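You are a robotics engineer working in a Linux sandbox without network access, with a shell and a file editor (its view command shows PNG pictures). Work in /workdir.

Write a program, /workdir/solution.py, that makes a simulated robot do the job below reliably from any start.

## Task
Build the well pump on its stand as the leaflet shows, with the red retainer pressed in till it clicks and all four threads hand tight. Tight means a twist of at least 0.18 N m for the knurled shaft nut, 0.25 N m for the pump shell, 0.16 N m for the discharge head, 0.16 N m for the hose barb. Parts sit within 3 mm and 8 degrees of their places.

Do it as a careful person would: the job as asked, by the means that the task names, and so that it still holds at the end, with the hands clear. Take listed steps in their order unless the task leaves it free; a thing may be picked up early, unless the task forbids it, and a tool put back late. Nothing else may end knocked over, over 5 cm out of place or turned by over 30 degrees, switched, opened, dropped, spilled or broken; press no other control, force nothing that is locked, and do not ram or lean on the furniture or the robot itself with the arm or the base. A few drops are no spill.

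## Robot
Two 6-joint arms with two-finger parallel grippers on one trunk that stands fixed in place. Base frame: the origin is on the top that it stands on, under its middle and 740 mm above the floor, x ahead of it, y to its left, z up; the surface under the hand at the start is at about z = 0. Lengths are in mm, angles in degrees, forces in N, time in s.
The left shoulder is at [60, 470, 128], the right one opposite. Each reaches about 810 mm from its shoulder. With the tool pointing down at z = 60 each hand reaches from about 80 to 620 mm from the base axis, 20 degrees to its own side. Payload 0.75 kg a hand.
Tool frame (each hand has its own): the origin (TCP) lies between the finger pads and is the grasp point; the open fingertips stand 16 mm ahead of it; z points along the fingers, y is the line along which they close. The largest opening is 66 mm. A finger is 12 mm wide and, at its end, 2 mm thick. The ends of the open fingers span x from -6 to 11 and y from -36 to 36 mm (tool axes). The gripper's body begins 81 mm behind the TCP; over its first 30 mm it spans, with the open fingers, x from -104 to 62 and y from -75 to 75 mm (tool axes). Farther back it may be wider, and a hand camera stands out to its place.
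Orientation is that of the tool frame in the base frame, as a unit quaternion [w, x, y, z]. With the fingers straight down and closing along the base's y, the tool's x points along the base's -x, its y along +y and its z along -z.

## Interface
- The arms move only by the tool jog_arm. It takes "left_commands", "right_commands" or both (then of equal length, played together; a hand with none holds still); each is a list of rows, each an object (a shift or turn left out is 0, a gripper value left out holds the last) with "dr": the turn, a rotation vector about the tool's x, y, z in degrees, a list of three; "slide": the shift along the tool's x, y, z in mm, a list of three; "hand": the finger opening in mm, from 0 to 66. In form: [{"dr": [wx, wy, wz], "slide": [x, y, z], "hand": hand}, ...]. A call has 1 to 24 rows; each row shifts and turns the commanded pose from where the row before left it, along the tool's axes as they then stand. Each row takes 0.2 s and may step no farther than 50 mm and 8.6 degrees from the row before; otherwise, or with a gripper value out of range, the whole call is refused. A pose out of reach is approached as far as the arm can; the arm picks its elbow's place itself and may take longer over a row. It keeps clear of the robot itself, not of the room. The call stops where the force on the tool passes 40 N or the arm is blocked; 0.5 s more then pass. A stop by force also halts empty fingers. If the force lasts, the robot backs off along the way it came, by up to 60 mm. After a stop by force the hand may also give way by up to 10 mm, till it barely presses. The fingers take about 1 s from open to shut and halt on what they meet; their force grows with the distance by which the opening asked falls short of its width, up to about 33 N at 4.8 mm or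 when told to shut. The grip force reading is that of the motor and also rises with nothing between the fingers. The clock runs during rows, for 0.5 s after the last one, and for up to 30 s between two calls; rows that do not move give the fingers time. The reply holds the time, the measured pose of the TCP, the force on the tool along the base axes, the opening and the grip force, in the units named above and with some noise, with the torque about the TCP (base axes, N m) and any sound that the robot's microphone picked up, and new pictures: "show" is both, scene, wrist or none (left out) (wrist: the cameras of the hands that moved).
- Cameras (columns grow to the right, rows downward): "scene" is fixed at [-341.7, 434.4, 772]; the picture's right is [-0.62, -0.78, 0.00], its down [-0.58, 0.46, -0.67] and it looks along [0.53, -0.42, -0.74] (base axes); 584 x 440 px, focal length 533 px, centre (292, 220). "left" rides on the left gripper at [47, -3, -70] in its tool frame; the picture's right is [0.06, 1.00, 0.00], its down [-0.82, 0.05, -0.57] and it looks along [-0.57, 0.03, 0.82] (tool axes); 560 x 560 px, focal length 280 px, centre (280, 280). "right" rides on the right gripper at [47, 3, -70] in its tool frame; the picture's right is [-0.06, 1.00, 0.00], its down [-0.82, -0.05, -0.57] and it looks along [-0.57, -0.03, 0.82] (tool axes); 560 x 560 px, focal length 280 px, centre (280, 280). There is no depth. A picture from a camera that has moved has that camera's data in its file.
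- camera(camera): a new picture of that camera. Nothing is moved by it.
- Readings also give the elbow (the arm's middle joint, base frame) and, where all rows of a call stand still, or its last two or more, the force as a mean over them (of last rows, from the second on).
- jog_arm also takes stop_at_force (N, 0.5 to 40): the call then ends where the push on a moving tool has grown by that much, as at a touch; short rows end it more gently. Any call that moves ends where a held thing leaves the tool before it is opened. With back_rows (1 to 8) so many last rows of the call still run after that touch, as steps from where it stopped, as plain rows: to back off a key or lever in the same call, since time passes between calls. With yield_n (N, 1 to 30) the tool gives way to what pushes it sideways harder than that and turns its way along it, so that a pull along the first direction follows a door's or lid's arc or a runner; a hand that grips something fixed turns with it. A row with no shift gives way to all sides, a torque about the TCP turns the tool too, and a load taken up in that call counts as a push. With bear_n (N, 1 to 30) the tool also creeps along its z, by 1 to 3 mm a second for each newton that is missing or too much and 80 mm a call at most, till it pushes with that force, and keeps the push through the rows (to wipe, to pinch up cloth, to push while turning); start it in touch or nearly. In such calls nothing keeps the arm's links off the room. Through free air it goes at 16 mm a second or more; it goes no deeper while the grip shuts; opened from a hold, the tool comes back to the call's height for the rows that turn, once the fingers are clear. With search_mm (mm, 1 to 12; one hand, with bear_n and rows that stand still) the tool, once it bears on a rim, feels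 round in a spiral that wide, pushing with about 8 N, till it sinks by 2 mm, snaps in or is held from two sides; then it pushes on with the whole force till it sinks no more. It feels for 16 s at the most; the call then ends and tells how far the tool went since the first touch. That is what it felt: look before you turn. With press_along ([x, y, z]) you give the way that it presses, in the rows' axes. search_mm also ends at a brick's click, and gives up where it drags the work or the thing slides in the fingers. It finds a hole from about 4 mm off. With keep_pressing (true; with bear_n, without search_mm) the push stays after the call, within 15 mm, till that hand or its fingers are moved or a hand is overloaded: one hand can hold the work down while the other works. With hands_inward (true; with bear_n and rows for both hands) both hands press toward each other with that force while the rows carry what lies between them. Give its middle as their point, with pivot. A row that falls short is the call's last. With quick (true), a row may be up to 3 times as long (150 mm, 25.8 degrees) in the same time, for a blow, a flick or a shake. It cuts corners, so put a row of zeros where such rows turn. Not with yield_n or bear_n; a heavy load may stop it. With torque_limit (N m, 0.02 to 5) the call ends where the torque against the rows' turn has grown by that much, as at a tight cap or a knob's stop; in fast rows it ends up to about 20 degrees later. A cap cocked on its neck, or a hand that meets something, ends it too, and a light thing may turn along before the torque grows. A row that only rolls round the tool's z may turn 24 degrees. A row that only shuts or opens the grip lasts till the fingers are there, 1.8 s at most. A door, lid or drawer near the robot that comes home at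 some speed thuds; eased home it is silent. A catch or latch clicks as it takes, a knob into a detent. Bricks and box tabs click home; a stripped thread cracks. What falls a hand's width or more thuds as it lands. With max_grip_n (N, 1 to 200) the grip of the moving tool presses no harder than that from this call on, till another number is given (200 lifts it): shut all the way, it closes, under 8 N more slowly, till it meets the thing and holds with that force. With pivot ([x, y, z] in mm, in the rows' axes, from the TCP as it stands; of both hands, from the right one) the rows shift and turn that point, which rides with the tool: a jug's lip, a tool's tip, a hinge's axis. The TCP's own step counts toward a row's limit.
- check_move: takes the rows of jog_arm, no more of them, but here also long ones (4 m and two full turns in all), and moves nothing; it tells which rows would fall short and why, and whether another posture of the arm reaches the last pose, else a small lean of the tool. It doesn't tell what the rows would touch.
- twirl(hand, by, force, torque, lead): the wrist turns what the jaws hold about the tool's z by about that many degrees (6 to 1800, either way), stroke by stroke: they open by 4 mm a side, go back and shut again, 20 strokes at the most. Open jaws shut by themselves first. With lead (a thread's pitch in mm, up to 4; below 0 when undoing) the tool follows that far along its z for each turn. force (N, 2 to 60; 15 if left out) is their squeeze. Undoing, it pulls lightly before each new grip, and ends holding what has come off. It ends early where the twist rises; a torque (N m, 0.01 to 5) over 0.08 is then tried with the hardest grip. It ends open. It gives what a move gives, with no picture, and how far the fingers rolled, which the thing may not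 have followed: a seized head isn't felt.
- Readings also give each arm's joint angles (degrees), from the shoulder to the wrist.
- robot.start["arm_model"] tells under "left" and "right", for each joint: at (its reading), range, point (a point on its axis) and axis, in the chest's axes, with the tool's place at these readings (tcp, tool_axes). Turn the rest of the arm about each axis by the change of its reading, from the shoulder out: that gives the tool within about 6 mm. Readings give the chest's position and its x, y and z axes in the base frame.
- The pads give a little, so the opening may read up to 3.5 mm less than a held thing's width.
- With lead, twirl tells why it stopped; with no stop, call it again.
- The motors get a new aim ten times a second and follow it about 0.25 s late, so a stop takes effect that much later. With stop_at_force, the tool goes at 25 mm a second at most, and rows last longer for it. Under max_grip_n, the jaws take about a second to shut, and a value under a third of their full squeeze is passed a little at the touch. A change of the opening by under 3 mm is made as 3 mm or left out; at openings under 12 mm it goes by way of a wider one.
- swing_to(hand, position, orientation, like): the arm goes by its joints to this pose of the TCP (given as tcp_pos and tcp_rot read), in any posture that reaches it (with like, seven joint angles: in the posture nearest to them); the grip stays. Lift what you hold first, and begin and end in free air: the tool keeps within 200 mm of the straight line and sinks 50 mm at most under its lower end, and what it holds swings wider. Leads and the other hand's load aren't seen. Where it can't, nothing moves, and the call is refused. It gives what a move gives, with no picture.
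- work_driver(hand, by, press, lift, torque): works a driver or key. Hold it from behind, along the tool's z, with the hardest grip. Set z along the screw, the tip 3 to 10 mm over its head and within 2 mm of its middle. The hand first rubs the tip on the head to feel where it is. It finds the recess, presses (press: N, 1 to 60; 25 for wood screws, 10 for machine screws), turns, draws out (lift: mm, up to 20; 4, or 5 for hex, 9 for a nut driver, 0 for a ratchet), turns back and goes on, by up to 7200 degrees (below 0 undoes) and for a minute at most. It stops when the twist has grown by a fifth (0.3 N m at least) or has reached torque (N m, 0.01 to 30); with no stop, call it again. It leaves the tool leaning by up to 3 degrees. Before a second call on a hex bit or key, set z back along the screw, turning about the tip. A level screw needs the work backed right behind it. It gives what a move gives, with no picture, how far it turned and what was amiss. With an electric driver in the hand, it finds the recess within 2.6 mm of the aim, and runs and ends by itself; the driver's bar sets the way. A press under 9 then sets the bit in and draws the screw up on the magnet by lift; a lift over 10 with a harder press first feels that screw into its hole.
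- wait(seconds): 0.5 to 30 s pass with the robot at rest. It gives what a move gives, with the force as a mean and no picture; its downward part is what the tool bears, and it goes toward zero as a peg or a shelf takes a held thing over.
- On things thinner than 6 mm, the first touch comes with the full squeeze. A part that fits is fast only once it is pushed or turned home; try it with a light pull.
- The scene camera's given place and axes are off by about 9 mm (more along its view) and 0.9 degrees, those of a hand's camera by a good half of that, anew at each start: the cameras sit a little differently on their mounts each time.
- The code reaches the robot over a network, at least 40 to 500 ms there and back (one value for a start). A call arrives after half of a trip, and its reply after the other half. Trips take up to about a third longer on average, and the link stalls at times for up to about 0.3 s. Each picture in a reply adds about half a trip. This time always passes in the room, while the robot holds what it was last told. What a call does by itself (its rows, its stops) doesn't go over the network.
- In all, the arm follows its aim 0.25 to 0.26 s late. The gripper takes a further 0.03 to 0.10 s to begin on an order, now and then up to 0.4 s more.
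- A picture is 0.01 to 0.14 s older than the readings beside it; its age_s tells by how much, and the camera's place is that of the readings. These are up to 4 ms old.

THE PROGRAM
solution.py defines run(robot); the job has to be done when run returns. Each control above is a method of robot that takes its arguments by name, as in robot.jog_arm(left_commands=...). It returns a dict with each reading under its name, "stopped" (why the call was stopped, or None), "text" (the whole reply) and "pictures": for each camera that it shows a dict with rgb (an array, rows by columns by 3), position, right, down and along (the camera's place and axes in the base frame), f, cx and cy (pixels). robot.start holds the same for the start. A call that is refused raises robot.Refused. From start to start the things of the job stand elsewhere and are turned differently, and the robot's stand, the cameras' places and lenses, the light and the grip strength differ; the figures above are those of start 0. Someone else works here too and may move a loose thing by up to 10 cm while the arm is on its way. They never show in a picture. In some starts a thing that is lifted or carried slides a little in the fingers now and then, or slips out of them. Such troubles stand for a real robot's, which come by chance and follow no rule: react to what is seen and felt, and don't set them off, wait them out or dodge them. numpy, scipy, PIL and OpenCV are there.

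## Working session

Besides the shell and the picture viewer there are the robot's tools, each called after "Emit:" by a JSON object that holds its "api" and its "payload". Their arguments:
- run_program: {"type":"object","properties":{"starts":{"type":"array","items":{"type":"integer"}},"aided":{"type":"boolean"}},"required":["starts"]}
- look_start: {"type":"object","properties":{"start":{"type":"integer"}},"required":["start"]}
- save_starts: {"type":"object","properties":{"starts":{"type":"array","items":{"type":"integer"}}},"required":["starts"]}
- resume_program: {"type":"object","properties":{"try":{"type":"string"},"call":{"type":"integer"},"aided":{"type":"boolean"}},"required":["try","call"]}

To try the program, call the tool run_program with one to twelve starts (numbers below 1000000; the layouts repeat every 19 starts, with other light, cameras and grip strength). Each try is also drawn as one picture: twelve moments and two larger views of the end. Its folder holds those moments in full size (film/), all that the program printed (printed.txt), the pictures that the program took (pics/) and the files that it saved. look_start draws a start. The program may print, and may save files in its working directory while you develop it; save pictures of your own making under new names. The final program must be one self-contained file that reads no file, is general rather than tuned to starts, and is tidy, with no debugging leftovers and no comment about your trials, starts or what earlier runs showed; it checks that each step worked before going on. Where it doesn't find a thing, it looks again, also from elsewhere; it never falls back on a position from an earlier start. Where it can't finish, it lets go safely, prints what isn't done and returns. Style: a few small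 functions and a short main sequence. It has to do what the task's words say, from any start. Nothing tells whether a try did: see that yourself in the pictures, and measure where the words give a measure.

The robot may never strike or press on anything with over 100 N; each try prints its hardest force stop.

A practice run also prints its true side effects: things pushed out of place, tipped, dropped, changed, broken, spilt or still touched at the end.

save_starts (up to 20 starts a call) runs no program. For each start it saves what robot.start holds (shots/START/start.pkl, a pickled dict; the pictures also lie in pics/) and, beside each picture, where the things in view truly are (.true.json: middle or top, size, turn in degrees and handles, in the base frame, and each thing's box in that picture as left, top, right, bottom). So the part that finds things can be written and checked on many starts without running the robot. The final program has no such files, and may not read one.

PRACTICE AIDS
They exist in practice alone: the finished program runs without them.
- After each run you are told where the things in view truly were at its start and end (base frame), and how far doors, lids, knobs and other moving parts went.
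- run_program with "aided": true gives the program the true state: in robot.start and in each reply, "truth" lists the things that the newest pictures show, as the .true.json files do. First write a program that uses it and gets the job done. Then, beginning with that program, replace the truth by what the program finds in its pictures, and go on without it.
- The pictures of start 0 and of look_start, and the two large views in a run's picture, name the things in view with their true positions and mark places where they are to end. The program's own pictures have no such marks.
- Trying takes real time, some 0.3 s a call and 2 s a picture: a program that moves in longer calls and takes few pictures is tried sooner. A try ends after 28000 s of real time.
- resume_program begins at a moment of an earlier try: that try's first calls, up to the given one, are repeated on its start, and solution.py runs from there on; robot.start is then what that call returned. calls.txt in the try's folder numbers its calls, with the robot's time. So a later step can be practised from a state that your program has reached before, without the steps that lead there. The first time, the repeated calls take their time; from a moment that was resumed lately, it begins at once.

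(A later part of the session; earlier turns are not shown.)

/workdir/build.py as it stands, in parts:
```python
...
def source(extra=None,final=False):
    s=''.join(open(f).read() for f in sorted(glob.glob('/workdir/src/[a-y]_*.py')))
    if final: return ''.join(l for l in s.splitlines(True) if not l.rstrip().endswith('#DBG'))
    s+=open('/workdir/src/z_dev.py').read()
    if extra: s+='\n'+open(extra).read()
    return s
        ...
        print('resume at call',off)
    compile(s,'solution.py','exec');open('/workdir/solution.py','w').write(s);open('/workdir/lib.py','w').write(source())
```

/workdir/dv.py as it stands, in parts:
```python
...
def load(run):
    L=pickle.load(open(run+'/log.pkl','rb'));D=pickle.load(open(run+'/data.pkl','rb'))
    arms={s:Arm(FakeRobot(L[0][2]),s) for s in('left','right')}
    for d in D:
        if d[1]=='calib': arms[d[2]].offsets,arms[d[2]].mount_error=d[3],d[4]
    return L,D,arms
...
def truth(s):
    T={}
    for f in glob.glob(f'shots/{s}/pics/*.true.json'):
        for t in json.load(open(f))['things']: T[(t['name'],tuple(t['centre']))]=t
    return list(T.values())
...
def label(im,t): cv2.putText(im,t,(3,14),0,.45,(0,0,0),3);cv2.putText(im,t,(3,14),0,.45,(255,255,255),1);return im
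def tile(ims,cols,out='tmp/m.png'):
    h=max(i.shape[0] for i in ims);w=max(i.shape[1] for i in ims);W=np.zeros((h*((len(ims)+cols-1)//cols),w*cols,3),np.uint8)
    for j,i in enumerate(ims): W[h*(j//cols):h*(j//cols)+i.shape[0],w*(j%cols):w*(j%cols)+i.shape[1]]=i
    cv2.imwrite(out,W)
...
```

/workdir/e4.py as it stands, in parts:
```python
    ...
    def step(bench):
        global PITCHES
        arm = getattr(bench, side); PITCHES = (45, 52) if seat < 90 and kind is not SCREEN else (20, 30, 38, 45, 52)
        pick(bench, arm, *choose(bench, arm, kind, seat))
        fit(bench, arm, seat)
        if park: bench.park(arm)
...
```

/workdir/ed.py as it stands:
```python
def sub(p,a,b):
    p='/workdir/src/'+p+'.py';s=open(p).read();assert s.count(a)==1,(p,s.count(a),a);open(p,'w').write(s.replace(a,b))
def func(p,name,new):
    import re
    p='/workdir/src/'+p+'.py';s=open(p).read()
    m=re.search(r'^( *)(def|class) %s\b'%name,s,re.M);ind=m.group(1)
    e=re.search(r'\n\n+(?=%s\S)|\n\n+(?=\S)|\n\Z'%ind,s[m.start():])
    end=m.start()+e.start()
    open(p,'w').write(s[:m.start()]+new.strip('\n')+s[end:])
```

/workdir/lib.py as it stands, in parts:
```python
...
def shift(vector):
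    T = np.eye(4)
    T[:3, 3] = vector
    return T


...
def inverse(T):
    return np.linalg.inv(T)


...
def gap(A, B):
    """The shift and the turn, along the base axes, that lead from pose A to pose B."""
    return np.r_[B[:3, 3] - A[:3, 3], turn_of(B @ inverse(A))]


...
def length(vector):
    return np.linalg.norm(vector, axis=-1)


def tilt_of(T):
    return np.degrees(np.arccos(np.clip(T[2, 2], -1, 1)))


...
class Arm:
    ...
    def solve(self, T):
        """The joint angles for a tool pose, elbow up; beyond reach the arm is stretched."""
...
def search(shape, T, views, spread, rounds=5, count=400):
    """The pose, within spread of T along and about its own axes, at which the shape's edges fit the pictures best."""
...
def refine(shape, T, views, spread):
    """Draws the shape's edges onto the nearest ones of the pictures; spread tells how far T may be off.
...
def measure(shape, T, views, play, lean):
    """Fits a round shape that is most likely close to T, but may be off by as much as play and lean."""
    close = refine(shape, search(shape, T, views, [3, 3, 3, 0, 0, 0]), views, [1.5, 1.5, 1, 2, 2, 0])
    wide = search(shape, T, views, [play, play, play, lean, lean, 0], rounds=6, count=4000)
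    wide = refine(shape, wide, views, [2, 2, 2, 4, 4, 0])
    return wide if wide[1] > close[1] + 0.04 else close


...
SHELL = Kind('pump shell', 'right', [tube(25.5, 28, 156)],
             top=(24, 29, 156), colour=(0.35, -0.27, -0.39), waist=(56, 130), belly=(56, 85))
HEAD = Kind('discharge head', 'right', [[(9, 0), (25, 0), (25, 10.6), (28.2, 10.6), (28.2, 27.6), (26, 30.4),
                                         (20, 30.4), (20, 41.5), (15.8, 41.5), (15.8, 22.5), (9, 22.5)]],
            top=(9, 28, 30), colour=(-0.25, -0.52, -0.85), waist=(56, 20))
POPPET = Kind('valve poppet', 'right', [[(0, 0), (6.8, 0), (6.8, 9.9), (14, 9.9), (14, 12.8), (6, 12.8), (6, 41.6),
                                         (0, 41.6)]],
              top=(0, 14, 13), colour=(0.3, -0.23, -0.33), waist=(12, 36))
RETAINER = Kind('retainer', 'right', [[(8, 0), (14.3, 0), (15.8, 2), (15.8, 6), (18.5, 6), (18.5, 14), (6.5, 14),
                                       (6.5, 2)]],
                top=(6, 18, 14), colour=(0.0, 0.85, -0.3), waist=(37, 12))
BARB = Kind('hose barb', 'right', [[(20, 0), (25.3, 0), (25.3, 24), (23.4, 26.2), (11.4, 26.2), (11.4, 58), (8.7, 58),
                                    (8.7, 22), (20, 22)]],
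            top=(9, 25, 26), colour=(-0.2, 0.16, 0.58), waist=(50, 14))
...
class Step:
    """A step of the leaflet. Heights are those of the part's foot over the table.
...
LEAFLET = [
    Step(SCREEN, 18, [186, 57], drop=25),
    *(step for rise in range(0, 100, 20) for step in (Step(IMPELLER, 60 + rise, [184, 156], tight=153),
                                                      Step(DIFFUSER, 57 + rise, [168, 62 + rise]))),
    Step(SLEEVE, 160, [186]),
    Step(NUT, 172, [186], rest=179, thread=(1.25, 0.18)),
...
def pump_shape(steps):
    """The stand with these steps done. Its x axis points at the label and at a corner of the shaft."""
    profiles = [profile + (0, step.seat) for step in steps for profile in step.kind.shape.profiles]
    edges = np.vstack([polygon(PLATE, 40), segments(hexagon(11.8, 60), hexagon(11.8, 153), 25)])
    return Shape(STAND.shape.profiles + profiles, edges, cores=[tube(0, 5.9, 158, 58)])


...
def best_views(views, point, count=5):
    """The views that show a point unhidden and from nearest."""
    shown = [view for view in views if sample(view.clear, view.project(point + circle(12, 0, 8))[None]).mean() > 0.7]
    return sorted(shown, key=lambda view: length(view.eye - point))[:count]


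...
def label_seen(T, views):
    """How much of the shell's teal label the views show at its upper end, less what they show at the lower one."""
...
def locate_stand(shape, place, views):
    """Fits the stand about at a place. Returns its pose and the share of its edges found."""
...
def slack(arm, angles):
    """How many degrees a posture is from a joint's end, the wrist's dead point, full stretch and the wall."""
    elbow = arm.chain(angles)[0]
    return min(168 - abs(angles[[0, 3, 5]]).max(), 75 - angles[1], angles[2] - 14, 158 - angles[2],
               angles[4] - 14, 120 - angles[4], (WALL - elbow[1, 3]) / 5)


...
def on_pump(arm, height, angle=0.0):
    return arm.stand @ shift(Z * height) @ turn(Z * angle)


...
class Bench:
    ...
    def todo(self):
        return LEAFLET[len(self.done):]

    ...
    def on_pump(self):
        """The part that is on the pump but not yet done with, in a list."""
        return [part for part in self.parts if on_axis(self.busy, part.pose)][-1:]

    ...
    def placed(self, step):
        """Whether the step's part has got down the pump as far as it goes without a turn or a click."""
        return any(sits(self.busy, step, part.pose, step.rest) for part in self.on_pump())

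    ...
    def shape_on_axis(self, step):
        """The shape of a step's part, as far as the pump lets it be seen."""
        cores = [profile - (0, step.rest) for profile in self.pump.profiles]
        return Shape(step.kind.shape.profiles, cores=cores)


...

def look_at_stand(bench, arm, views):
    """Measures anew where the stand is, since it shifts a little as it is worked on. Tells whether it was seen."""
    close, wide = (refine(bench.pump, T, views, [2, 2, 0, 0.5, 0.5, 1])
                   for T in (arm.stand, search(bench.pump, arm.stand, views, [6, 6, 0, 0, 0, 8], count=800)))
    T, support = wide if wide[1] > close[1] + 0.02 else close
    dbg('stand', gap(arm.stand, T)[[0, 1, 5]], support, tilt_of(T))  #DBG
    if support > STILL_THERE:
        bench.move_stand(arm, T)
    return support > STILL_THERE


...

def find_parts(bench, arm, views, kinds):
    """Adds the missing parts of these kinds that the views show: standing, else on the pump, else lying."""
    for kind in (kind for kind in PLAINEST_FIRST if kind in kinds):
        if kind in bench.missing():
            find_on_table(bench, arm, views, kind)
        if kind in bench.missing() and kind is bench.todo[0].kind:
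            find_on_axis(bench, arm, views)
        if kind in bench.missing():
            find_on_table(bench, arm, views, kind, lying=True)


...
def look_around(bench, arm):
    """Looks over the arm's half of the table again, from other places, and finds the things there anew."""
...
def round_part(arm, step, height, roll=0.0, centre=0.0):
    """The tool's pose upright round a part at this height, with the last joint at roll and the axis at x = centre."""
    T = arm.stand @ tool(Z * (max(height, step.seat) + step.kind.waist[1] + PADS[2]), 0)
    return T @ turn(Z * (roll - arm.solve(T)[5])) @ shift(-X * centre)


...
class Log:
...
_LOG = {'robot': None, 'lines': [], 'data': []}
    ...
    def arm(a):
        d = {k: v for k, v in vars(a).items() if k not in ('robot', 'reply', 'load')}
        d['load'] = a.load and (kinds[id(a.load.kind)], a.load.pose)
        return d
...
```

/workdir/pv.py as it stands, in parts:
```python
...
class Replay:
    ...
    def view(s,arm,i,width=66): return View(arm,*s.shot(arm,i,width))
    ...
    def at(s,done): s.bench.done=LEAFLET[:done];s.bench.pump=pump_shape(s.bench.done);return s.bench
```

```bash
cd /workdir; python build.py final; awk 'length>120' solution.py; python lint.py; grep -n "dbg\|DBG\|checkpoint\|open(" solution.py; cp solution.py bak/final_051.py; rm -rf bak/src_051; cp -r src bak/src_051; diff bak/final_049.py solution.py | grep -c '^[<>]'
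```

```text
long route 29
unused local outline eye
undefined set()
48
```

Emit:
{"api": "run_program", "payload": {"starts": [103,105,108,109,110,111], "aided": false}}

```text
start 103: the program ran to its end; ended at 1662 s after 703 calls; force stops 1, the hardest at 43 N; side effects: none; picture: runs/052_start103/film.png
truly, at the start (base frame, mm): pump stand middle [177.0, -25.0, 93.0], turned 177.0 degrees; impeller middle [86.0, 277.0, 18.0], turned -103.0 degrees; diffuser middle [247.0, 336.0, 19.0], turned -178.0 degrees; impeller middle [93.0, 204.0, 18.0], turned -121.0 degrees; diffuser middle [247.0, 215.0, 19.0], turned -90.0 degrees; impeller middle [115.0, 111.0, 18.0], turned -135.0 degrees; diffuser middle [247.0, 105.0, 19.0], turned -106.0 degrees; impeller middle [23.0, 297.0, 18.0], turned -90.0 degrees; diffuser middle [172.0, 331.0, 19.0], turned 171.0 degrees; impeller middle [23.0, 215.0, 18.0], turned -90.0 degrees; diffuser middle [173.0, 215.0, 19.0], turned -90.0 degrees; inlet screen middle [67.0, -215.0, 21.0], turned -84.0 degrees; bearing sleeve middle [173.0, 133.0, 14.0], turned -90.0 degrees; valve poppet middle [148.0, -206.0, 29.0], turned -10.0 degrees; knurled shaft nut middle [23.0, 133.0, 14.0], turned -90.0 degrees; pump shell middle [225.0, -270.0, 86.0], turned -90.0 degrees
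truly, at the end (base frame, mm): pump stand middle [177.0, -26.0, 93.0], turned 177.0 degrees; diffuser middle [177.0, -26.0, 128.0], turned 130.0 degrees; diffuser middle [177.0, -26.0, 108.0], turned 148.0 degrees; diffuser middle [177.0, -26.0, 68.0], turned -138.0 degrees; impeller middle [177.0, -26.0, 150.0], turned 56.0 degrees; diffuser middle [177.0, -26.0, 148.0], turned 18.0 degrees; diffuser middle [177.0, -26.0, 88.0], turned 157.0 degrees; inlet screen middle [176.0, -26.0, 31.0], turned -92.0 degrees; bearing sleeve middle [177.0, -25.0, 166.0], turned -134.0 degrees; valve poppet middle [148.0, -206.0, 29.0], turned -10.0 degrees; knurled shaft nut middle [177.0, -26.0, 178.0], turned -73.0 degrees; pump shell middle [177.0, -26.0, 128.0], turned -81.0 degrees; discharge head middle [136.0, -335.0, 25.0], turned 109.0 degrees; valve retainer middle [25.0, -321.0, 13.0], turned 134.0 degrees; hose barb middle [226.0, -190.0, 37.0], turned -170.0 degrees; casing board middle [135.0, -225.0, 7.0], turned -90.0 degrees
Trying again: the inlet screen has turned in the fingers
The shaft nut took a twist of 0.51 N m.
Trying again: the right arm was held up
Trying again: the stand is not to be seen
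Trying again: the stand is not to be seen
Trying again: the stand is not to be seen
Trying again: the stand is not to be seen
Trying again: the stand is not to be seen
Trying again: the stand is not to be seen
Trying again: the stand is not to be seen
Trying again: the stand is not to be seen
Stopped, as the pump shell could not be fitted. Not done: pump shell, discharge head, valve poppet, retainer, hose barb.

start 105: the program ran to its end; ended at 1456 s after 848 calls; force stops 0; side effects: none; picture: runs/052_start105/film.png
truly, at the start (base frame, mm): pump stand middle [168.0, -20.0, 93.0], turned 148.0 degrees; impeller middle [87.0, 329.0, 18.0], turned 110.0 degrees; diffuser middle [295.0, 301.0, 17.0], turned -76.0 degrees; diffuser middle [247.0, 215.0, 19.0], turned -90.0 degrees; impeller middle [97.0, 133.0, 18.0], turned -90.0 degrees; diffuser middle [247.0, 133.0, 19.0], turned -90.0 degrees; impeller middle [23.0, 297.0, 18.0], turned -90.0 degrees; diffuser middle [173.0, 297.0, 19.0], turned -90.0 degrees; impeller middle [23.0, 215.0, 18.0], turned -90.0 degrees; diffuser middle [173.0, 215.0, 19.0], turned -90.0 degrees; inlet screen middle [-15.0, -183.0, 18.0], turned -33.0 degrees; bearing sleeve middle [173.0, 133.0, 14.0], turned -90.0 degrees; valve poppet middle [147.0, -248.0, 29.0], turned 173.0 degrees; pump shell middle [225.0, -270.0, 86.0], turned -90.0 degrees; discharge head middle [234.0, -191.0, 29.0], turned 144.0 degrees; valve retainer middle [67.0, -254.0, 15.0], turned -118.0 degrees
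truly, at the end (base frame, mm): pump stand middle [168.0, -21.0, 93.0], turned 148.0 degrees; diffuser middle [168.0, -21.0, 128.0], turned -149.0 degrees; diffuser middle [168.0, -21.0, 108.0], turned 127.0 degrees; diffuser middle [168.0, -20.0, 68.0], turned 98.0 degrees; diffuser middle [168.0, -21.0, 148.0], turned 109.0 degrees; diffuser middle [168.0, -21.0, 88.0], turned 168.0 degrees; inlet screen middle [168.0, -21.0, 31.0], turned -45.0 degrees; bearing sleeve middle [168.0, -20.0, 166.0], turned -114.0 degrees; valve poppet middle [168.0, -21.0, 225.0], turned 163.0 degrees; knurled shaft nut middle [168.0, -21.0, 178.0], turned 133.0 degrees; pump shell middle [168.0, -21.0, 122.0], turned -83.0 degrees; discharge head middle [168.0, -21.0, 211.0], turned 160.0 degrees; hose barb middle [168.0, -21.0, 249.0], turned 143.0 degrees; casing board middle [135.0, -225.0, 7.0], turned -90.0 degrees; stage board middle [135.0, 215.0, 4.0], turned -90.0 degrees; well pump leaflet middle [452.0, 20.0, 133.0], turned -103.0 degrees
Trying again: there is no free way for the left arm
The shaft nut took a twist of 0.31 N m.
The shaft nut took a twist of 0.36 N m.
The pump shell took a twist of 0.68 N m.
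The discharge head took a twist of 0.91 N m.
The hose barb took a twist of 0.74 N m.
The pump is built.

start 108: the program ran to its end; ended at 2121 s after 1395 calls; force stops 1, the hardest at 40 N; side effects: none; picture: runs/052_start108/film.png
truly, at the start (base frame, mm): pump stand middle [141.0, -35.0, 93.0], turned -92.0 degrees; impeller middle [97.0, 297.0, 18.0], turned -90.0 degrees; diffuser middle [238.0, 332.0, 19.0], turned 89.0 degrees; impeller middle [97.0, 215.0, 18.0], turned -90.0 degrees; diffuser middle [247.0, 215.0, 19.0], turned -90.0 degrees; impeller middle [97.0, 133.0, 18.0], turned -90.0 degrees; diffuser middle [247.0, 133.0, 19.0], turned -90.0 degrees; impeller middle [23.0, 297.0, 18.0], turned -90.0 degrees; diffuser middle [173.0, 297.0, 19.0], turned -90.0 degrees; impeller middle [23.0, 215.0, 18.0], turned -90.0 degrees; diffuser middle [170.0, 203.0, 19.0], turned 8.0 degrees; inlet screen middle [6.0, -184.0, 21.0], turned -5.0 degrees; bearing sleeve middle [173.0, 133.0, 14.0], turned -90.0 degrees; valve poppet middle [153.0, -200.0, 29.0], turned 135.0 degrees; knurled shaft nut middle [-12.0, 143.0, 14.0], turned 167.0 degrees; pump shell middle [225.0, -270.0, 86.0], turned -90.0 degrees
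truly, at the end (base frame, mm): pump stand middle [142.0, -36.0, 93.0], turned -93.0 degrees; diffuser middle [142.0, -36.0, 148.0], turned -87.0 degrees; diffuser middle [142.0, -36.0, 68.0], turned -71.0 degrees; diffuser middle [142.0, -36.0, 108.0], turned -172.0 degrees; diffuser middle [142.0, -36.0, 128.0], turned 107.0 degrees; diffuser middle [142.0, -36.0, 88.0], turned -54.0 degrees; inlet screen middle [141.0, -36.0, 31.0], turned 143.0 degrees; valve poppet middle [142.0, -35.0, 225.0], turned 157.0 degrees; knurled shaft nut middle [142.0, -36.0, 178.0], turned -64.0 degrees; pump shell middle [142.0, -36.0, 122.0], turned -72.0 degrees; discharge head middle [142.0, -36.0, 211.0], turned -75.0 degrees; valve retainer middle [142.0, -36.0, 233.0], turned -132.0 degrees; hose barb middle [142.0, -36.0, 249.0], turned -27.0 degrees; casing board middle [135.0, -225.0, 7.0], turned -90.0 degrees; stage board middle [133.0, 213.0, 4.0], turned -90.0 degrees; well pump leaflet middle [446.0, -86.0, 133.0], turned -99.0 degrees
Trying again: the diffuser has turned in the fingers
Trying again: the impeller slipped out of the fingers
Trying again: the impeller is not home
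The shaft nut took a twist of 0.46 N m.
The pump shell took a twist of 0.50 N m.
The discharge head took a twist of 0.32 N m.
The discharge head took a twist of 0.54 N m.
Trying again: the valve poppet is not where it was
The hose barb took a twist of 0.38 N m.
The pump is built.

start 109: the program ran to its end; ended at 1767 s after 1131 calls; force stops 1, the hardest at 45 N; side effects: none; picture: runs/052_start109/film.png
truly, at the start (base frame, mm): pump stand middle [142.0, -13.0, 93.0], turned -98.0 degrees; impeller middle [33.0, 280.0, 18.0], turned -178.0 degrees; diffuser middle [249.0, 322.0, 16.0], turned 73.0 degrees; impeller middle [-21.0, 359.0, 14.0], turned -105.0 degrees; diffuser middle [197.0, 215.0, 19.0], turned -90.0 degrees; impeller middle [47.0, 133.0, 18.0], turned -90.0 degrees; diffuser middle [197.0, 133.0, 19.0], turned -90.0 degrees; impeller middle [-27.0, 297.0, 18.0], turned -90.0 degrees; diffuser middle [116.0, 316.0, 19.0], turned 93.0 degrees; impeller middle [-27.0, 215.0, 18.0], turned -90.0 degrees; diffuser middle [93.0, 203.0, 19.0], turned -10.0 degrees; inlet screen middle [5.0, -159.0, 21.0], turned -163.0 degrees; bearing sleeve middle [110.0, 143.0, 14.0], turned 25.0 degrees; valve poppet middle [106.0, -211.0, 29.0], turned 28.0 degrees; knurled shaft nut middle [-40.0, 161.0, 14.0], turned -65.0 degrees; pump shell middle [175.0, -270.0, 86.0], turned -90.0 degrees
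truly, at the end (base frame, mm): pump stand middle [144.0, -17.0, 93.0], turned -102.0 degrees; diffuser middle [144.0, -17.0, 128.0], turned -15.0 degrees; impeller middle [144.0, -17.0, 150.0], turned -103.0 degrees; diffuser middle [144.0, -17.0, 88.0], turned 165.0 degrees; diffuser middle [144.0, -17.0, 148.0], turned -54.0 degrees; diffuser middle [144.0, -17.0, 108.0], turned 118.0 degrees; inlet screen middle [144.0, -17.0, 31.0], turned -47.0 degrees; bearing sleeve middle [144.0, -17.0, 166.0], turned -26.0 degrees; valve poppet middle [145.0, -17.0, 225.0], turned 23.0 degrees; knurled shaft nut middle [144.0, -17.0, 178.0], turned 9.0 degrees; pump shell middle [144.0, -17.0, 122.0], turned -72.0 degrees; discharge head middle [144.0, -17.0, 211.0], turned -105.0 degrees; valve retainer middle [144.0, -17.0, 233.0], turned -134.0 degrees; hose barb middle [144.0, -17.0, 249.0], turned -67.0 degrees; casing board middle [85.0, -225.0, 7.0], turned -90.0 degrees; stage board middle [85.0, 215.0, 4.0], turned -90.0 degrees
Trying again: the inlet screen slipped out of the fingers
Trying again: the impeller is not where it was
The shaft nut took a twist of 0.44 N m.
The pump shell took a twist of 0.33 N m.
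The pump shell took a twist of 0.40 N m.
The pump shell took a twist of 0.50 N m.
The discharge head took a twist of 0.45 N m.
The hose barb took a twist of 0.74 N m.
The pump is built.

start 110: the program ran to its end; ended at 1823 s after 930 calls; force stops 0; side effects: none; picture: runs/052_start110/film.png
truly, at the start (base frame, mm): pump stand middle [185.0, -7.0, 93.0], turned -6.0 degrees; impeller middle [111.0, 297.0, 18.0], turned 95.0 degrees; diffuser middle [247.0, 297.0, 19.0], turned -90.0 degrees; impeller middle [97.0, 215.0, 18.0], turned -90.0 degrees; diffuser middle [247.0, 215.0, 19.0], turned -90.0 degrees; impeller middle [75.0, 150.0, 18.0], turned 168.0 degrees; diffuser middle [259.0, 120.0, 19.0], turned -39.0 degrees; impeller middle [38.0, 284.0, 18.0], turned 117.0 degrees; diffuser middle [173.0, 297.0, 19.0], turned -90.0 degrees; impeller middle [23.0, 215.0, 18.0], turned -90.0 degrees; diffuser middle [173.0, 215.0, 19.0], turned -90.0 degrees; inlet screen middle [20.0, -204.0, 21.0], turned -95.0 degrees; bearing sleeve middle [173.0, 133.0, 14.0], turned -90.0 degrees; valve poppet middle [135.0, -180.0, 29.0], turned -90.0 degrees; knurled shaft nut middle [-9.0, 120.0, 14.0], turned -1.0 degrees; pump shell middle [225.0, -270.0, 86.0], turned -90.0 degrees
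truly, at the end (base frame, mm): pump stand middle [186.0, -8.0, 93.0], turned -7.0 degrees; diffuser middle [185.0, -8.0, 68.0], turned 32.0 degrees; diffuser middle [186.0, -8.0, 108.0], turned 134.0 degrees; diffuser middle [186.0, -7.0, 128.0], turned -120.0 degrees; diffuser middle [186.0, -8.0, 148.0], turned 114.0 degrees; diffuser middle [185.0, -8.0, 88.0], turned 2.0 degrees; inlet screen middle [186.0, -8.0, 31.0], turned 39.0 degrees; knurled shaft nut middle [186.0, -8.0, 178.0], turned -138.0 degrees; pump shell middle [186.0, -8.0, 122.0], turned -77.0 degrees; discharge head middle [186.0, -8.0, 211.0], turned -92.0 degrees; hose barb middle [186.0, -8.0, 249.0], turned -128.0 degrees; casing board middle [135.0, -226.0, 7.0], turned -90.0 degrees; stage board middle [135.0, 215.0, 4.0], turned -90.0 degrees; well pump leaflet middle [458.0, -3.0, 133.0], turned -88.0 degrees
Trying again: the diffuser has turned in the fingers
Trying again: the shaft nut is not where it was
The shaft nut took a twist of 0.47 N m.
The pump shell took a twist of 0.38 N m.
The pump shell took a twist of 0.62 N m.
The discharge head took a twist of 0.50 N m.
The hose barb took a twist of 0.39 N m.
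The pump is built.

start 111: the program ran to its end; ended at 1668 s after 808 calls; force stops 0; side effects: none; picture: runs/052_start111/film.png
truly, at the start (base frame, mm): pump stand middle [149.0, -52.0, 93.0], turned -96.0 degrees; impeller middle [97.0, 297.0, 18.0], turned -90.0 degrees; diffuser middle [273.0, 353.0, 16.0], turned -49.0 degrees; impeller middle [111.0, 228.0, 18.0], turned -106.0 degrees; diffuser middle [247.0, 215.0, 19.0], turned -90.0 degrees; impeller middle [97.0, 133.0, 18.0], turned -90.0 degrees; diffuser middle [258.0, 101.0, 19.0], turned 32.0 degrees; impeller middle [23.0, 297.0, 18.0], turned -90.0 degrees; diffuser middle [171.0, 327.0, 19.0], turned 91.0 degrees; impeller middle [32.0, 223.0, 18.0], turned 54.0 degrees; diffuser middle [173.0, 215.0, 19.0], turned -90.0 degrees; inlet screen middle [31.0, -191.0, 21.0], turned -160.0 degrees; bearing sleeve middle [182.0, 165.0, 14.0], turned 154.0 degrees; valve poppet middle [165.0, -174.0, 29.0], turned 86.0 degrees; knurled shaft nut middle [-12.0, 150.0, 14.0], turned 31.0 degrees; pump shell middle [225.0, -270.0, 86.0], turned -90.0 degrees
truly, at the end (base frame, mm): pump stand middle [150.0, -53.0, 93.0], turned -98.0 degrees; diffuser middle [149.0, -54.0, 68.0], turned 92.0 degrees; diffuser middle [149.0, -54.0, 88.0], turned -17.0 degrees; diffuser middle [149.0, -54.0, 148.0], turned 35.0 degrees; impeller middle [150.0, -54.0, 150.0], turned 83.0 degrees; diffuser middle [149.0, -54.0, 128.0], turned -63.0 degrees; diffuser middle [149.0, -54.0, 108.0], turned 133.0 degrees; inlet screen middle [150.0, -53.0, 31.0], turned 11.0 degrees; bearing sleeve middle [150.0, -54.0, 166.0], turned 135.0 degrees; knurled shaft nut middle [150.0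, -53.0, 178.0], turned -58.0 degrees; pump shell middle [150.0, -53.0, 122.0], turned -130.0 degrees; discharge head middle [150.0, -53.0, 211.0], turned -126.0 degrees; valve retainer middle [150.0, -53.0, 233.0], turned 10.0 degrees; hose barb middle [150.0, -53.0, 249.0], turned 124.0 degrees; casing board middle [135.0, -225.0, 7.0], turned -90.0 degrees; stage board middle [135.0, 214.0, 4.0], turned -90.0 degrees
Trying again: the diffuser slipped out of the fingers
Trying again: the shaft nut slipped out of the fingers
The shaft nut took a twist of 0.42 N m.
The pump shell took a twist of 0.67 N m.
The discharge head took a twist of 0.37 N m.
The hose barb took a twist of 0.75 N m.
The pump is built.
```

```bash
cd /workdir; cmp solution.py bak/final_051.py && echo same
ls runs/052_start103; tail -150 runs/052_start103/calls.txt | head -60 | tr '\n' ';'; ls runs/052_start103/pics/*_right.png | sed 's/.*\///; s/_right.png//' | sort -n | tr '\n' ' '
```

```text
same
calls.txt
film
film.png
pics
printed.txt
solution.py
554 1199.0 s jog_arm;555 1200.8 s jog_arm;556 1202.3 s jog_arm;557 1203.5 s jog_arm;558 1204.7 s jog_arm;559 1206.0 s jog_arm;560 1207.2 s jog_arm;561 1209.3 s jog_arm;562 1211.3 s jog_arm;563 1213.4 s jog_arm;564 1215.6 s jog_arm;565 1217.6 s jog_arm;566 1219.7 s jog_arm;567 1221.8 s jog_arm;568 1223.8 s jog_arm;569 1225.8 s jog_arm;570 1227.9 s jog_arm;571 1229.9 s jog_arm;572 1232.0 s jog_arm;573 1234.0 s jog_arm;574 1235.7 s jog_arm;575 1237.3 s jog_arm;576 1238.7 s jog_arm;577 1240.8 s jog_arm;578 1246.3 s jog_arm;579 1249.0 s jog_arm;580 1250.7 s jog_arm;581 1251.9 s jog_arm;582 1253.9 s jog_arm;583 1257.9 s jog_arm;584 1260.6 s jog_arm;585 1263.8 s jog_arm;586 1267.5 s jog_arm;587 1270.6 s jog_arm;588 1273.0 s jog_arm;589 1276.1 s jog_arm;590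 1279.1 s jog_arm;591 1283.6 s jog_arm;592 1286.8 s jog_arm;593 1290.6 s jog_arm;594 1294.1 s jog_arm;595 1299.9 s jog_arm;596 1301.2 s jog_arm;597 1303.3 s jog_arm;598 1308.0 s jog_arm;599 1310.4 s jog_arm;600 1313.6 s jog_arm;601 1317.7 s jog_arm;602 1320.5 s jog_arm;603 1323.8 s jog_arm;604 1326.7 s jog_arm;605 1330.0 s jog_arm;606 1334.2 s jog_arm;607 1338.1 s jog_arm;608 1341.1 s jog_arm;609 1344.6 s jog_arm;610 1350.2 s jog_arm;611 1351.5 s jog_arm;612 1353.5 s jog_arm;613 1358.0 s jog_arm;000 004 005 006 008 009 011 012 014 015 017 036 038 044 045 047 081 088 098 099 100 101 103 104 105 106 108 109 110 111 113 115 117 120 149 532 582 601 603 604 609 634 635 640 641 642 643 644 645 646 647 648 649 650 651 652 655 656 657 658 659 660 662 663 664 665 666 667 668 671 672 673 674 675 676 677 678 679 680 681 682 684 687 688 689 690 691 692 693 694 695 696 697 698 699 702 703 704 705 707 708 709 710 711 712 713 714 715 718 719 720 721 722 723 724 725 726 727 728 729 730 734 735 736 737 738 739 740 741 742 743 744 745 746 749 750 751 752 753 754 755 756 758 759 760 761 762 765 
```

View /workdir/runs/052_start103/film.png

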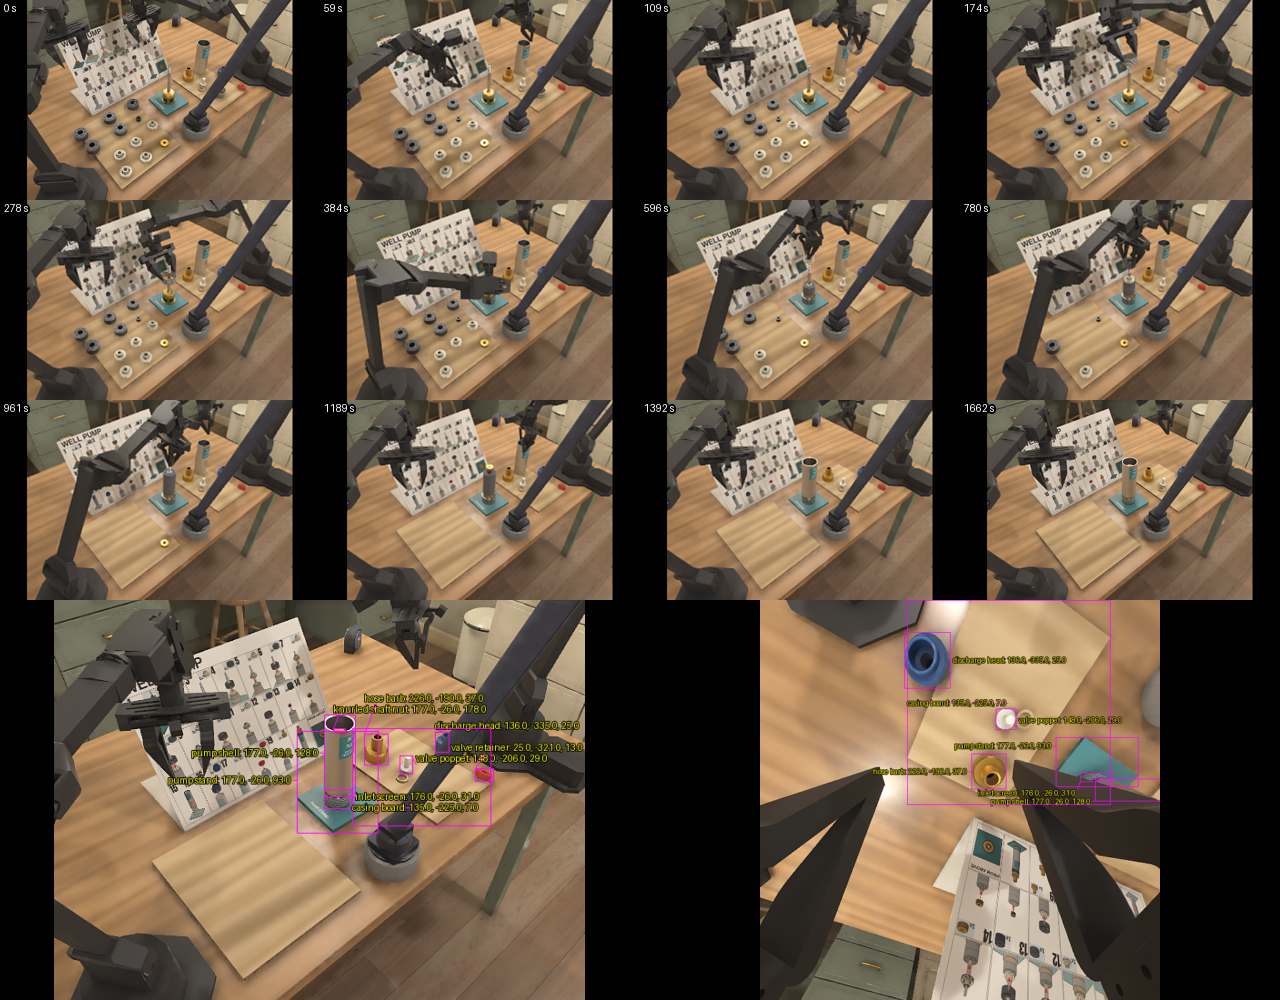

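Emit:
{"api": "save_starts", "payload": {"starts": [103,105,108,109,110,111]}}

```text
shots/103: start.pkl, pics/000_scene.true.json, pics/000_right.true.json, pics/000_left.true.json
shots/105: start.pkl, pics/000_scene.true.json, pics/000_right.true.json, pics/000_left.true.json
shots/108: start.pkl, pics/000_scene.true.json, pics/000_right.true.json, pics/000_left.true.json
shots/109: start.pkl, pics/000_scene.true.json, pics/000_right.true.json, pics/000_left.true.json
shots/110: start.pkl, pics/000_scene.true.json, pics/000_right.true.json, pics/000_left.true.json
shots/111: start.pkl, pics/000_scene.true.json, pics/000_right.true.json, pics/000_left.true.json
```

```bash
cd /workdir; sed -n '535,585p' runs/052_start103/calls.txt | tr '\n' ';'; echo; cat > t19.py <<'E'
from pv import *
np.set_printoptions(precision=1,suppress=True,linewidth=200)
lib._LOG['echo']=False
r=Replay('runs/052_start103');b=r.at(13);arm=r.right;step=b.todo[0];print(step.kind.name,arm.stand[:3,3]);ims=[]
for i in (601,603,604,609,634,635,640):
    v=r.view(arm,i);d=json.load(open(r.files['right'][i][:-4]+'.json'))
    print(i,{k:d[k] for k in d if 'time' in k or 'age' in k},(inverse(arm.stand)@v.tool)[:3,3],'tilt',round(180-tilt_of(v.tool),1),arm.solve(v.tool));ims.append(label(v.rgb[::-1,::-1,::-1].copy(),str(i)))
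tile(ims,4)
withshell=pump_shape(b.done+[Step(SHELL,50,[])])
for lo,hi in ((641,652),(655,668),(671,684)):
    views=best_views(r.views(arm,lo,hi),on_pump(arm,60)[:3,3])
    for name,sh in (('bare',b.pump),('shell',withshell)):
        T,s=refine(sh,arm.stand,views,[2,2,0,.5,.5,1]);print(lo,name,round(s,2),gap(arm.stand,T))
E
./py t19.py
```

```text
535 1163.5 s jog_arm;536 1164.9 s jog_arm;537 1166.3 s jog_arm;538 1167.8 s jog_arm;539 1169.2 s jog_arm;540 1170.7 s jog_arm;541 1172.1 s jog_arm;542 1173.6 s jog_arm;543 1175.3 s jog_arm;544 1176.7 s jog_arm;545 1178.8 s jog_arm;546 1180.1 s check_move;547 1183.0 s jog_arm;548 1185.5 s jog_arm;549 1187.1 s jog_arm;550 1188.6 s jog_arm;551 1190.4 s jog_arm;552 1194.6 s jog_arm;553 1196.9 s jog_arm;554 1199.0 s jog_arm;555 1200.8 s jog_arm;556 1202.3 s jog_arm;557 1203.5 s jog_arm;558 1204.7 s jog_arm;559 1206.0 s jog_arm;560 1207.2 s jog_arm;561 1209.3 s jog_arm;562 1211.3 s jog_arm;563 1213.4 s jog_arm;564 1215.6 s jog_arm;565 1217.6 s jog_arm;566 1219.7 s jog_arm;567 1221.8 s jog_arm;568 1223.8 s jog_arm;569 1225.8 s jog_arm;570 1227.9 s jog_arm;571 1229.9 s jog_arm;572 1232.0 s jog_arm;573 1234.0 s jog_arm;574 1235.7 s jog_arm;575 1237.3 s jog_arm;576 1238.7 s jog_arm;577 1240.8 s jog_arm;578 1246.3 s jog_arm;579 1249.0 s jog_arm;580 1250.7 s jog_arm;581 1251.9 s jog_arm;582 1253.9 s jog_arm;583 1257.9 s jog_arm;584 1260.6 s jog_arm;585 1263.8 s jog_arm;
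pump shell [176.7 -27.5   1.1]
601 {'age_s': 0.026} [  7.7  -0.3 225. ] tilt 0.7 [75.5 32.6 49.7 -0.2 97.  -5.8]
603 {'age_s': 0.038} [-236.5  -60.7  194.3] tilt 10.0 [ 50.9 -13.9 110.4   0.4  73.6   0.8]
604 {'age_s': 0.04} [-244.   -65.1  152. ] tilt 10.3 [ 49.5 -13.2 118.   -0.1  64.9  -0.8]
609 {'age_s': 0.056} [  1.    2.1 338.6] tilt 10.0 [ 75.8  32.   28.3  -0.6 109.8  -0.8]
634 {'age_s': 0.041} [ -5.6  -0.9 232.9] tilt 11.4 [75.1 21.6 65.1 -0.2 81.9 -0.3]
635 {'age_s': 0.041} [  1.4  -6.2 221.6] tilt 3.0 [74.5 29.4 55.4 -0.  92.2 -0.1]
640 {'age_s': 0.04} [  0.   -5.3 264.4] tilt 5.3 [74.4 28.7 48.1  0.5 97.8 -0.3]
641 bare 0.2 [ 0.1 -0.3 -0.  -0.1 -0.1  0.1]
641 shell 0.59 [ 0.1 -0.6 -0.  -0.2 -0.   0.1]
655 bare 0.19 [-0.  -0.2 -0.  -0.2 -0.1 -0.1]
655 shell 0.54 [ 0.1 -0.3 -0.  -0.1  0.  -0.1]
671 bare 0.22 [-0.  -0.3 -0.  -0.1  0.   0.2]
671 shell 0.61 [ 0.  -0.5 -0.  -0.2 -0.   0.2]
```

View /workdir/tmp/m.png

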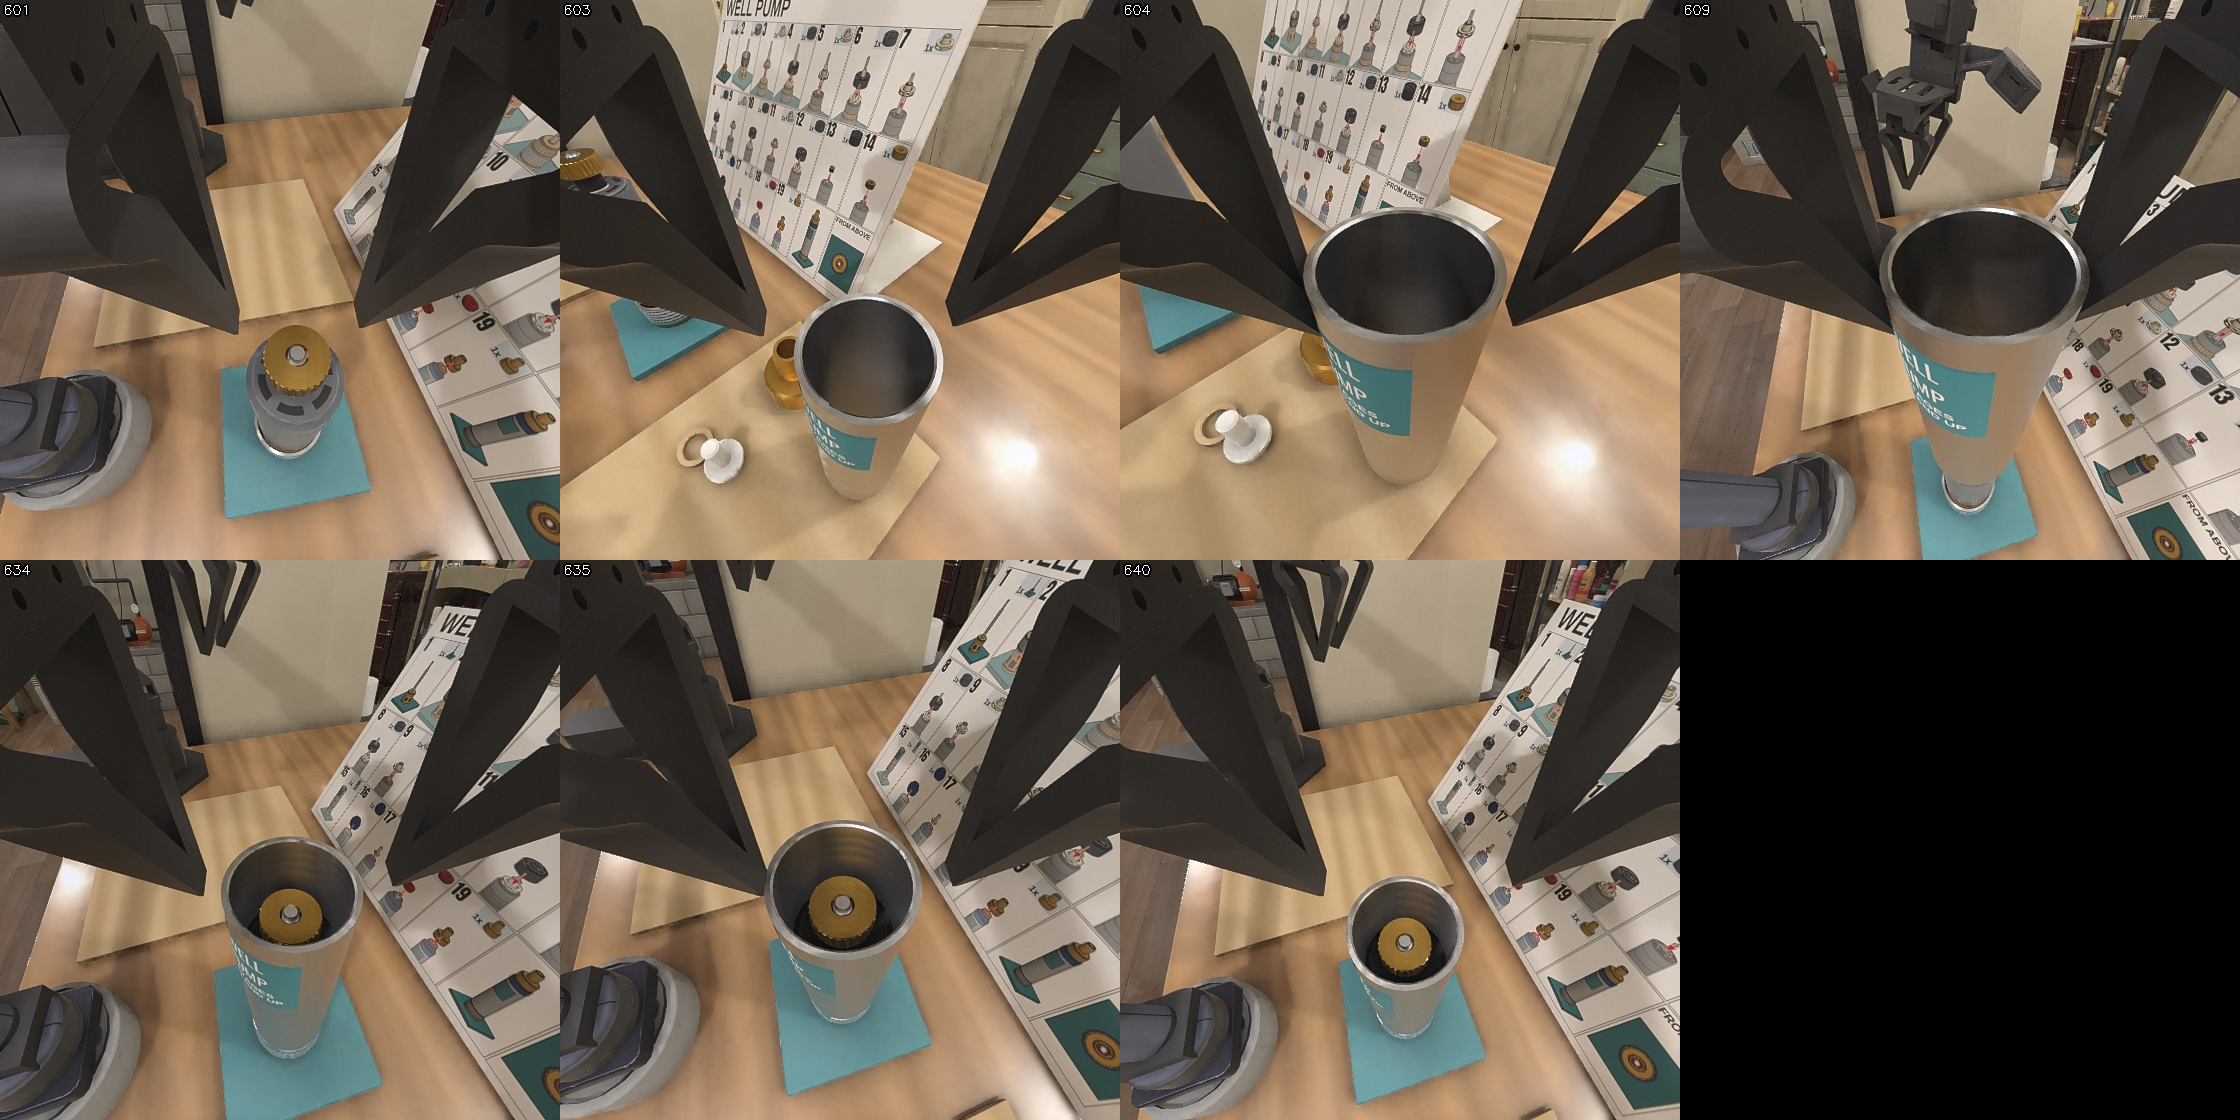

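```bash
cd /workdir
ls -l --time-style=+%H:%M runs/052_start*/printed.txt | awk '{print $6,$7}'
python - <<'E'
import sys;sys.path.insert(0,'/workdir')
from ed import *
sub('h_bench','''def look_at_stand(bench, arm, views):
    """Measures anew where the stand is, since it shifts a little as it is worked on. Tells whether it was seen."""
    close, wide = (refine(bench.pump, T, views, [2, 2, 0, 0.5, 0.5, 1])
                   for T in (arm.stand, search(bench.pump, arm.stand, views, [6, 6, 0, 0, 0, 8], count=800)))
''','''def look_at_stand(bench, arm, views, shape=None):
    """Measures anew where the stand is, since it shifts a little as it is worked on. Tells whether it was seen."""
    shape = shape or bench.pump
    close, wide = (refine(shape, T, views, [2, 2, 0, 0.5, 0.5, 1])
                   for T in (arm.stand, search(shape, arm.stand, views, [6, 6, 0, 0, 0, 8], count=800)))
''')
sub('h_bench','''def find_parts(''','''def find_parts(''')
import build
open('/workdir/lib.py','w').write(build.source())
E
cat > t20.py <<'E'
from pv import *
np.set_printoptions(precision=1,suppress=True,linewidth=200)
lib._LOG['echo']=False
r=Replay('runs/052_start103');b=r.at(13);arm=r.right;step=b.todo[0];S=arm.stand.copy()
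nxt=pump_shape(b.done+b.todo[:1])
b.parts=[p for p in b.parts if p.kind in(HEAD,POPPET,RETAINER,BARB)];P=list(b.parts)
for lo,hi in ((641,652),(655,668),(671,684),(687,699),(702,715)):
    views=r.views(arm,lo,hi);near=best_views(views,on_pump(arm,60)[:3,3]);arm.stand=S.copy();b.parts=list(P)
    lib._LOG['echo']=True;print(lo,look_at_stand(b,arm,near),look_at_stand(b,arm,near,nxt));lib._LOG['echo']=False
    T,s=locate_stand(nxt,S[:3,3]*(1,1,0),views);print('   anywhere',round(s,2),gap(S,T))
    find_parts(b,arm,views,[SHELL])
    for p in b.parts[len(P):]: Q=inverse(arm.stand)@p.pose;print('   shell',Q[:3,3],round(tilt_of(Q),1),b.placed(step),'label',label_seen(p.pose,views),round(measure(b.shape_on_axis(step),p.pose,best_views(views,on_pump(arm,50)[:3,3]),3,3)[1],2))
# reach of the higher hover in all layouts
for n in range(19):
    st=[t for t in truth(n) if t['name']=='pump stand'][0];c=np.array(st['centre'])*(1,1,0)
    for a in b.arms: a.stand=shift(c)
    out=[]
    for a in b.arms:
        if length(a.stand[:3,3]-a.shoulder)<=min(length(x.stand[:3,3]-x.shoulder) for x in b.arms)+20:
            out.append(a.side+' '+' '.join('%.0f/%.0f'%tuple(slack(a,a.solve(round_part(a,s,s.rest+h))) for h in(12,s.kind.top[2]-s.kind.waist[1]+8)) for s in LEAFLET if s.thread))
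    print(n,c[:2],*out)
E
./py t20.py
```

```text
15:16 runs/052_start103/printed.txt
15:23 runs/052_start105/printed.txt
15:42 runs/052_start108/printed.txt
15:39 runs/052_start109/printed.txt
15:33 runs/052_start110/printed.txt
15:24 runs/052_start111/printed.txt
stand [ 0.1 -0.3 0.1] 0.20 0.16
stand [ 0.1 -0.5 0.1] 0.48 0.18
641 False True
   anywhere 0.52 [-0.1 -1.6  1.2 -0.4  0.  -0.1]
   shell [-0.3 -0.1 50.5] 0.1 False label 600 0.67
stand [-0. -0.2 -0.1] 0.19 0.18
stand [ 0.1 -0.4 -0.1] 0.45 0.12
655 False True
   anywhere 0.49 [-0.4 -2.2  1.7 -0.5  0.1  0.1]
   shell [-0.1 -0.1 50.4] 0.1 False label 583 0.6
stand [-0. -0.3 0.2] 0.22 0.09
stand [ 0. -0.4 0.2] 0.51 0.18
671 False True
   anywhere 0.53 [-0.2 -1.8  1.  -0.5  0.   0. ]
   shell [-0.3 -0.1 50.3] 0.1 True label 448 0.67
stand [-0. -0.2 0.2] 0.21 0.06
stand [ 0. -0.3 0.1] 0.51 0.19
687 False True
   anywhere 0.52 [-0.2 -3.  -0.1 -0.9  0.1  0.1]
   shell [-0.3 -0.2 50.2] 0.2 True label 477 0.68
stand [-0. -0.1 -0. ] 0.23 0.14
stand [ 0.1 -0.3 -0. ] 0.48 0.13
702 False True
   anywhere 0.49 [-0.2 -2.1  0.8 -0.6  0.1 -0.2]
   shell [-0.4 -0.2 50.4] 0.1 False label 556 0.65
0 [195. -36.] right 27/27 28/24 21/19 15/13
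1 [156. -13.] right 25/25 26/22 19/17 13/11
2 [186. -30.] right 26/26 28/23 20/19 15/13
3 [208. -32.] right 26/26 27/23 20/18 14/12
4 [210. -36.] right 26/26 27/23 20/19 14/12
5 [154. -28.] right 27/27 28/24 21/20 16/14
6 [200. -13.] right 24/23 25/20 17/16 11/8
7 [144. -29.] right 27/27 29/24 21/20 16/14
8 [177. -25.] right 26/26 27/23 20/18 14/12
9 [176.  -2.] right 23/23 24/19 16/15 10/7 left 22/22 24/19 15/14 9/6
10 [168. -20.] right 26/26 27/22 19/18 14/12
11 [197. -15.] right 24/24 25/21 17/16 11/9
12 [184. -22.] right 25/25 27/22 19/18 13/11
13 [141. -35.] right 28/28 29/25 22/21 17/15
14 [142. -13.] right 26/25 27/22 19/18 14/11
15 [185.  -7.] right 23/23 25/20 17/15 10/8 left 21/21 22/17 14/12 6/1
16 [149. -52.] right 30/29 31/26 24/22 19/17
17 [158. -40.] right 28/28 29/25 22/21 17/15
18 [138. -25.] right 27/27 28/24 21/20 16/14
```

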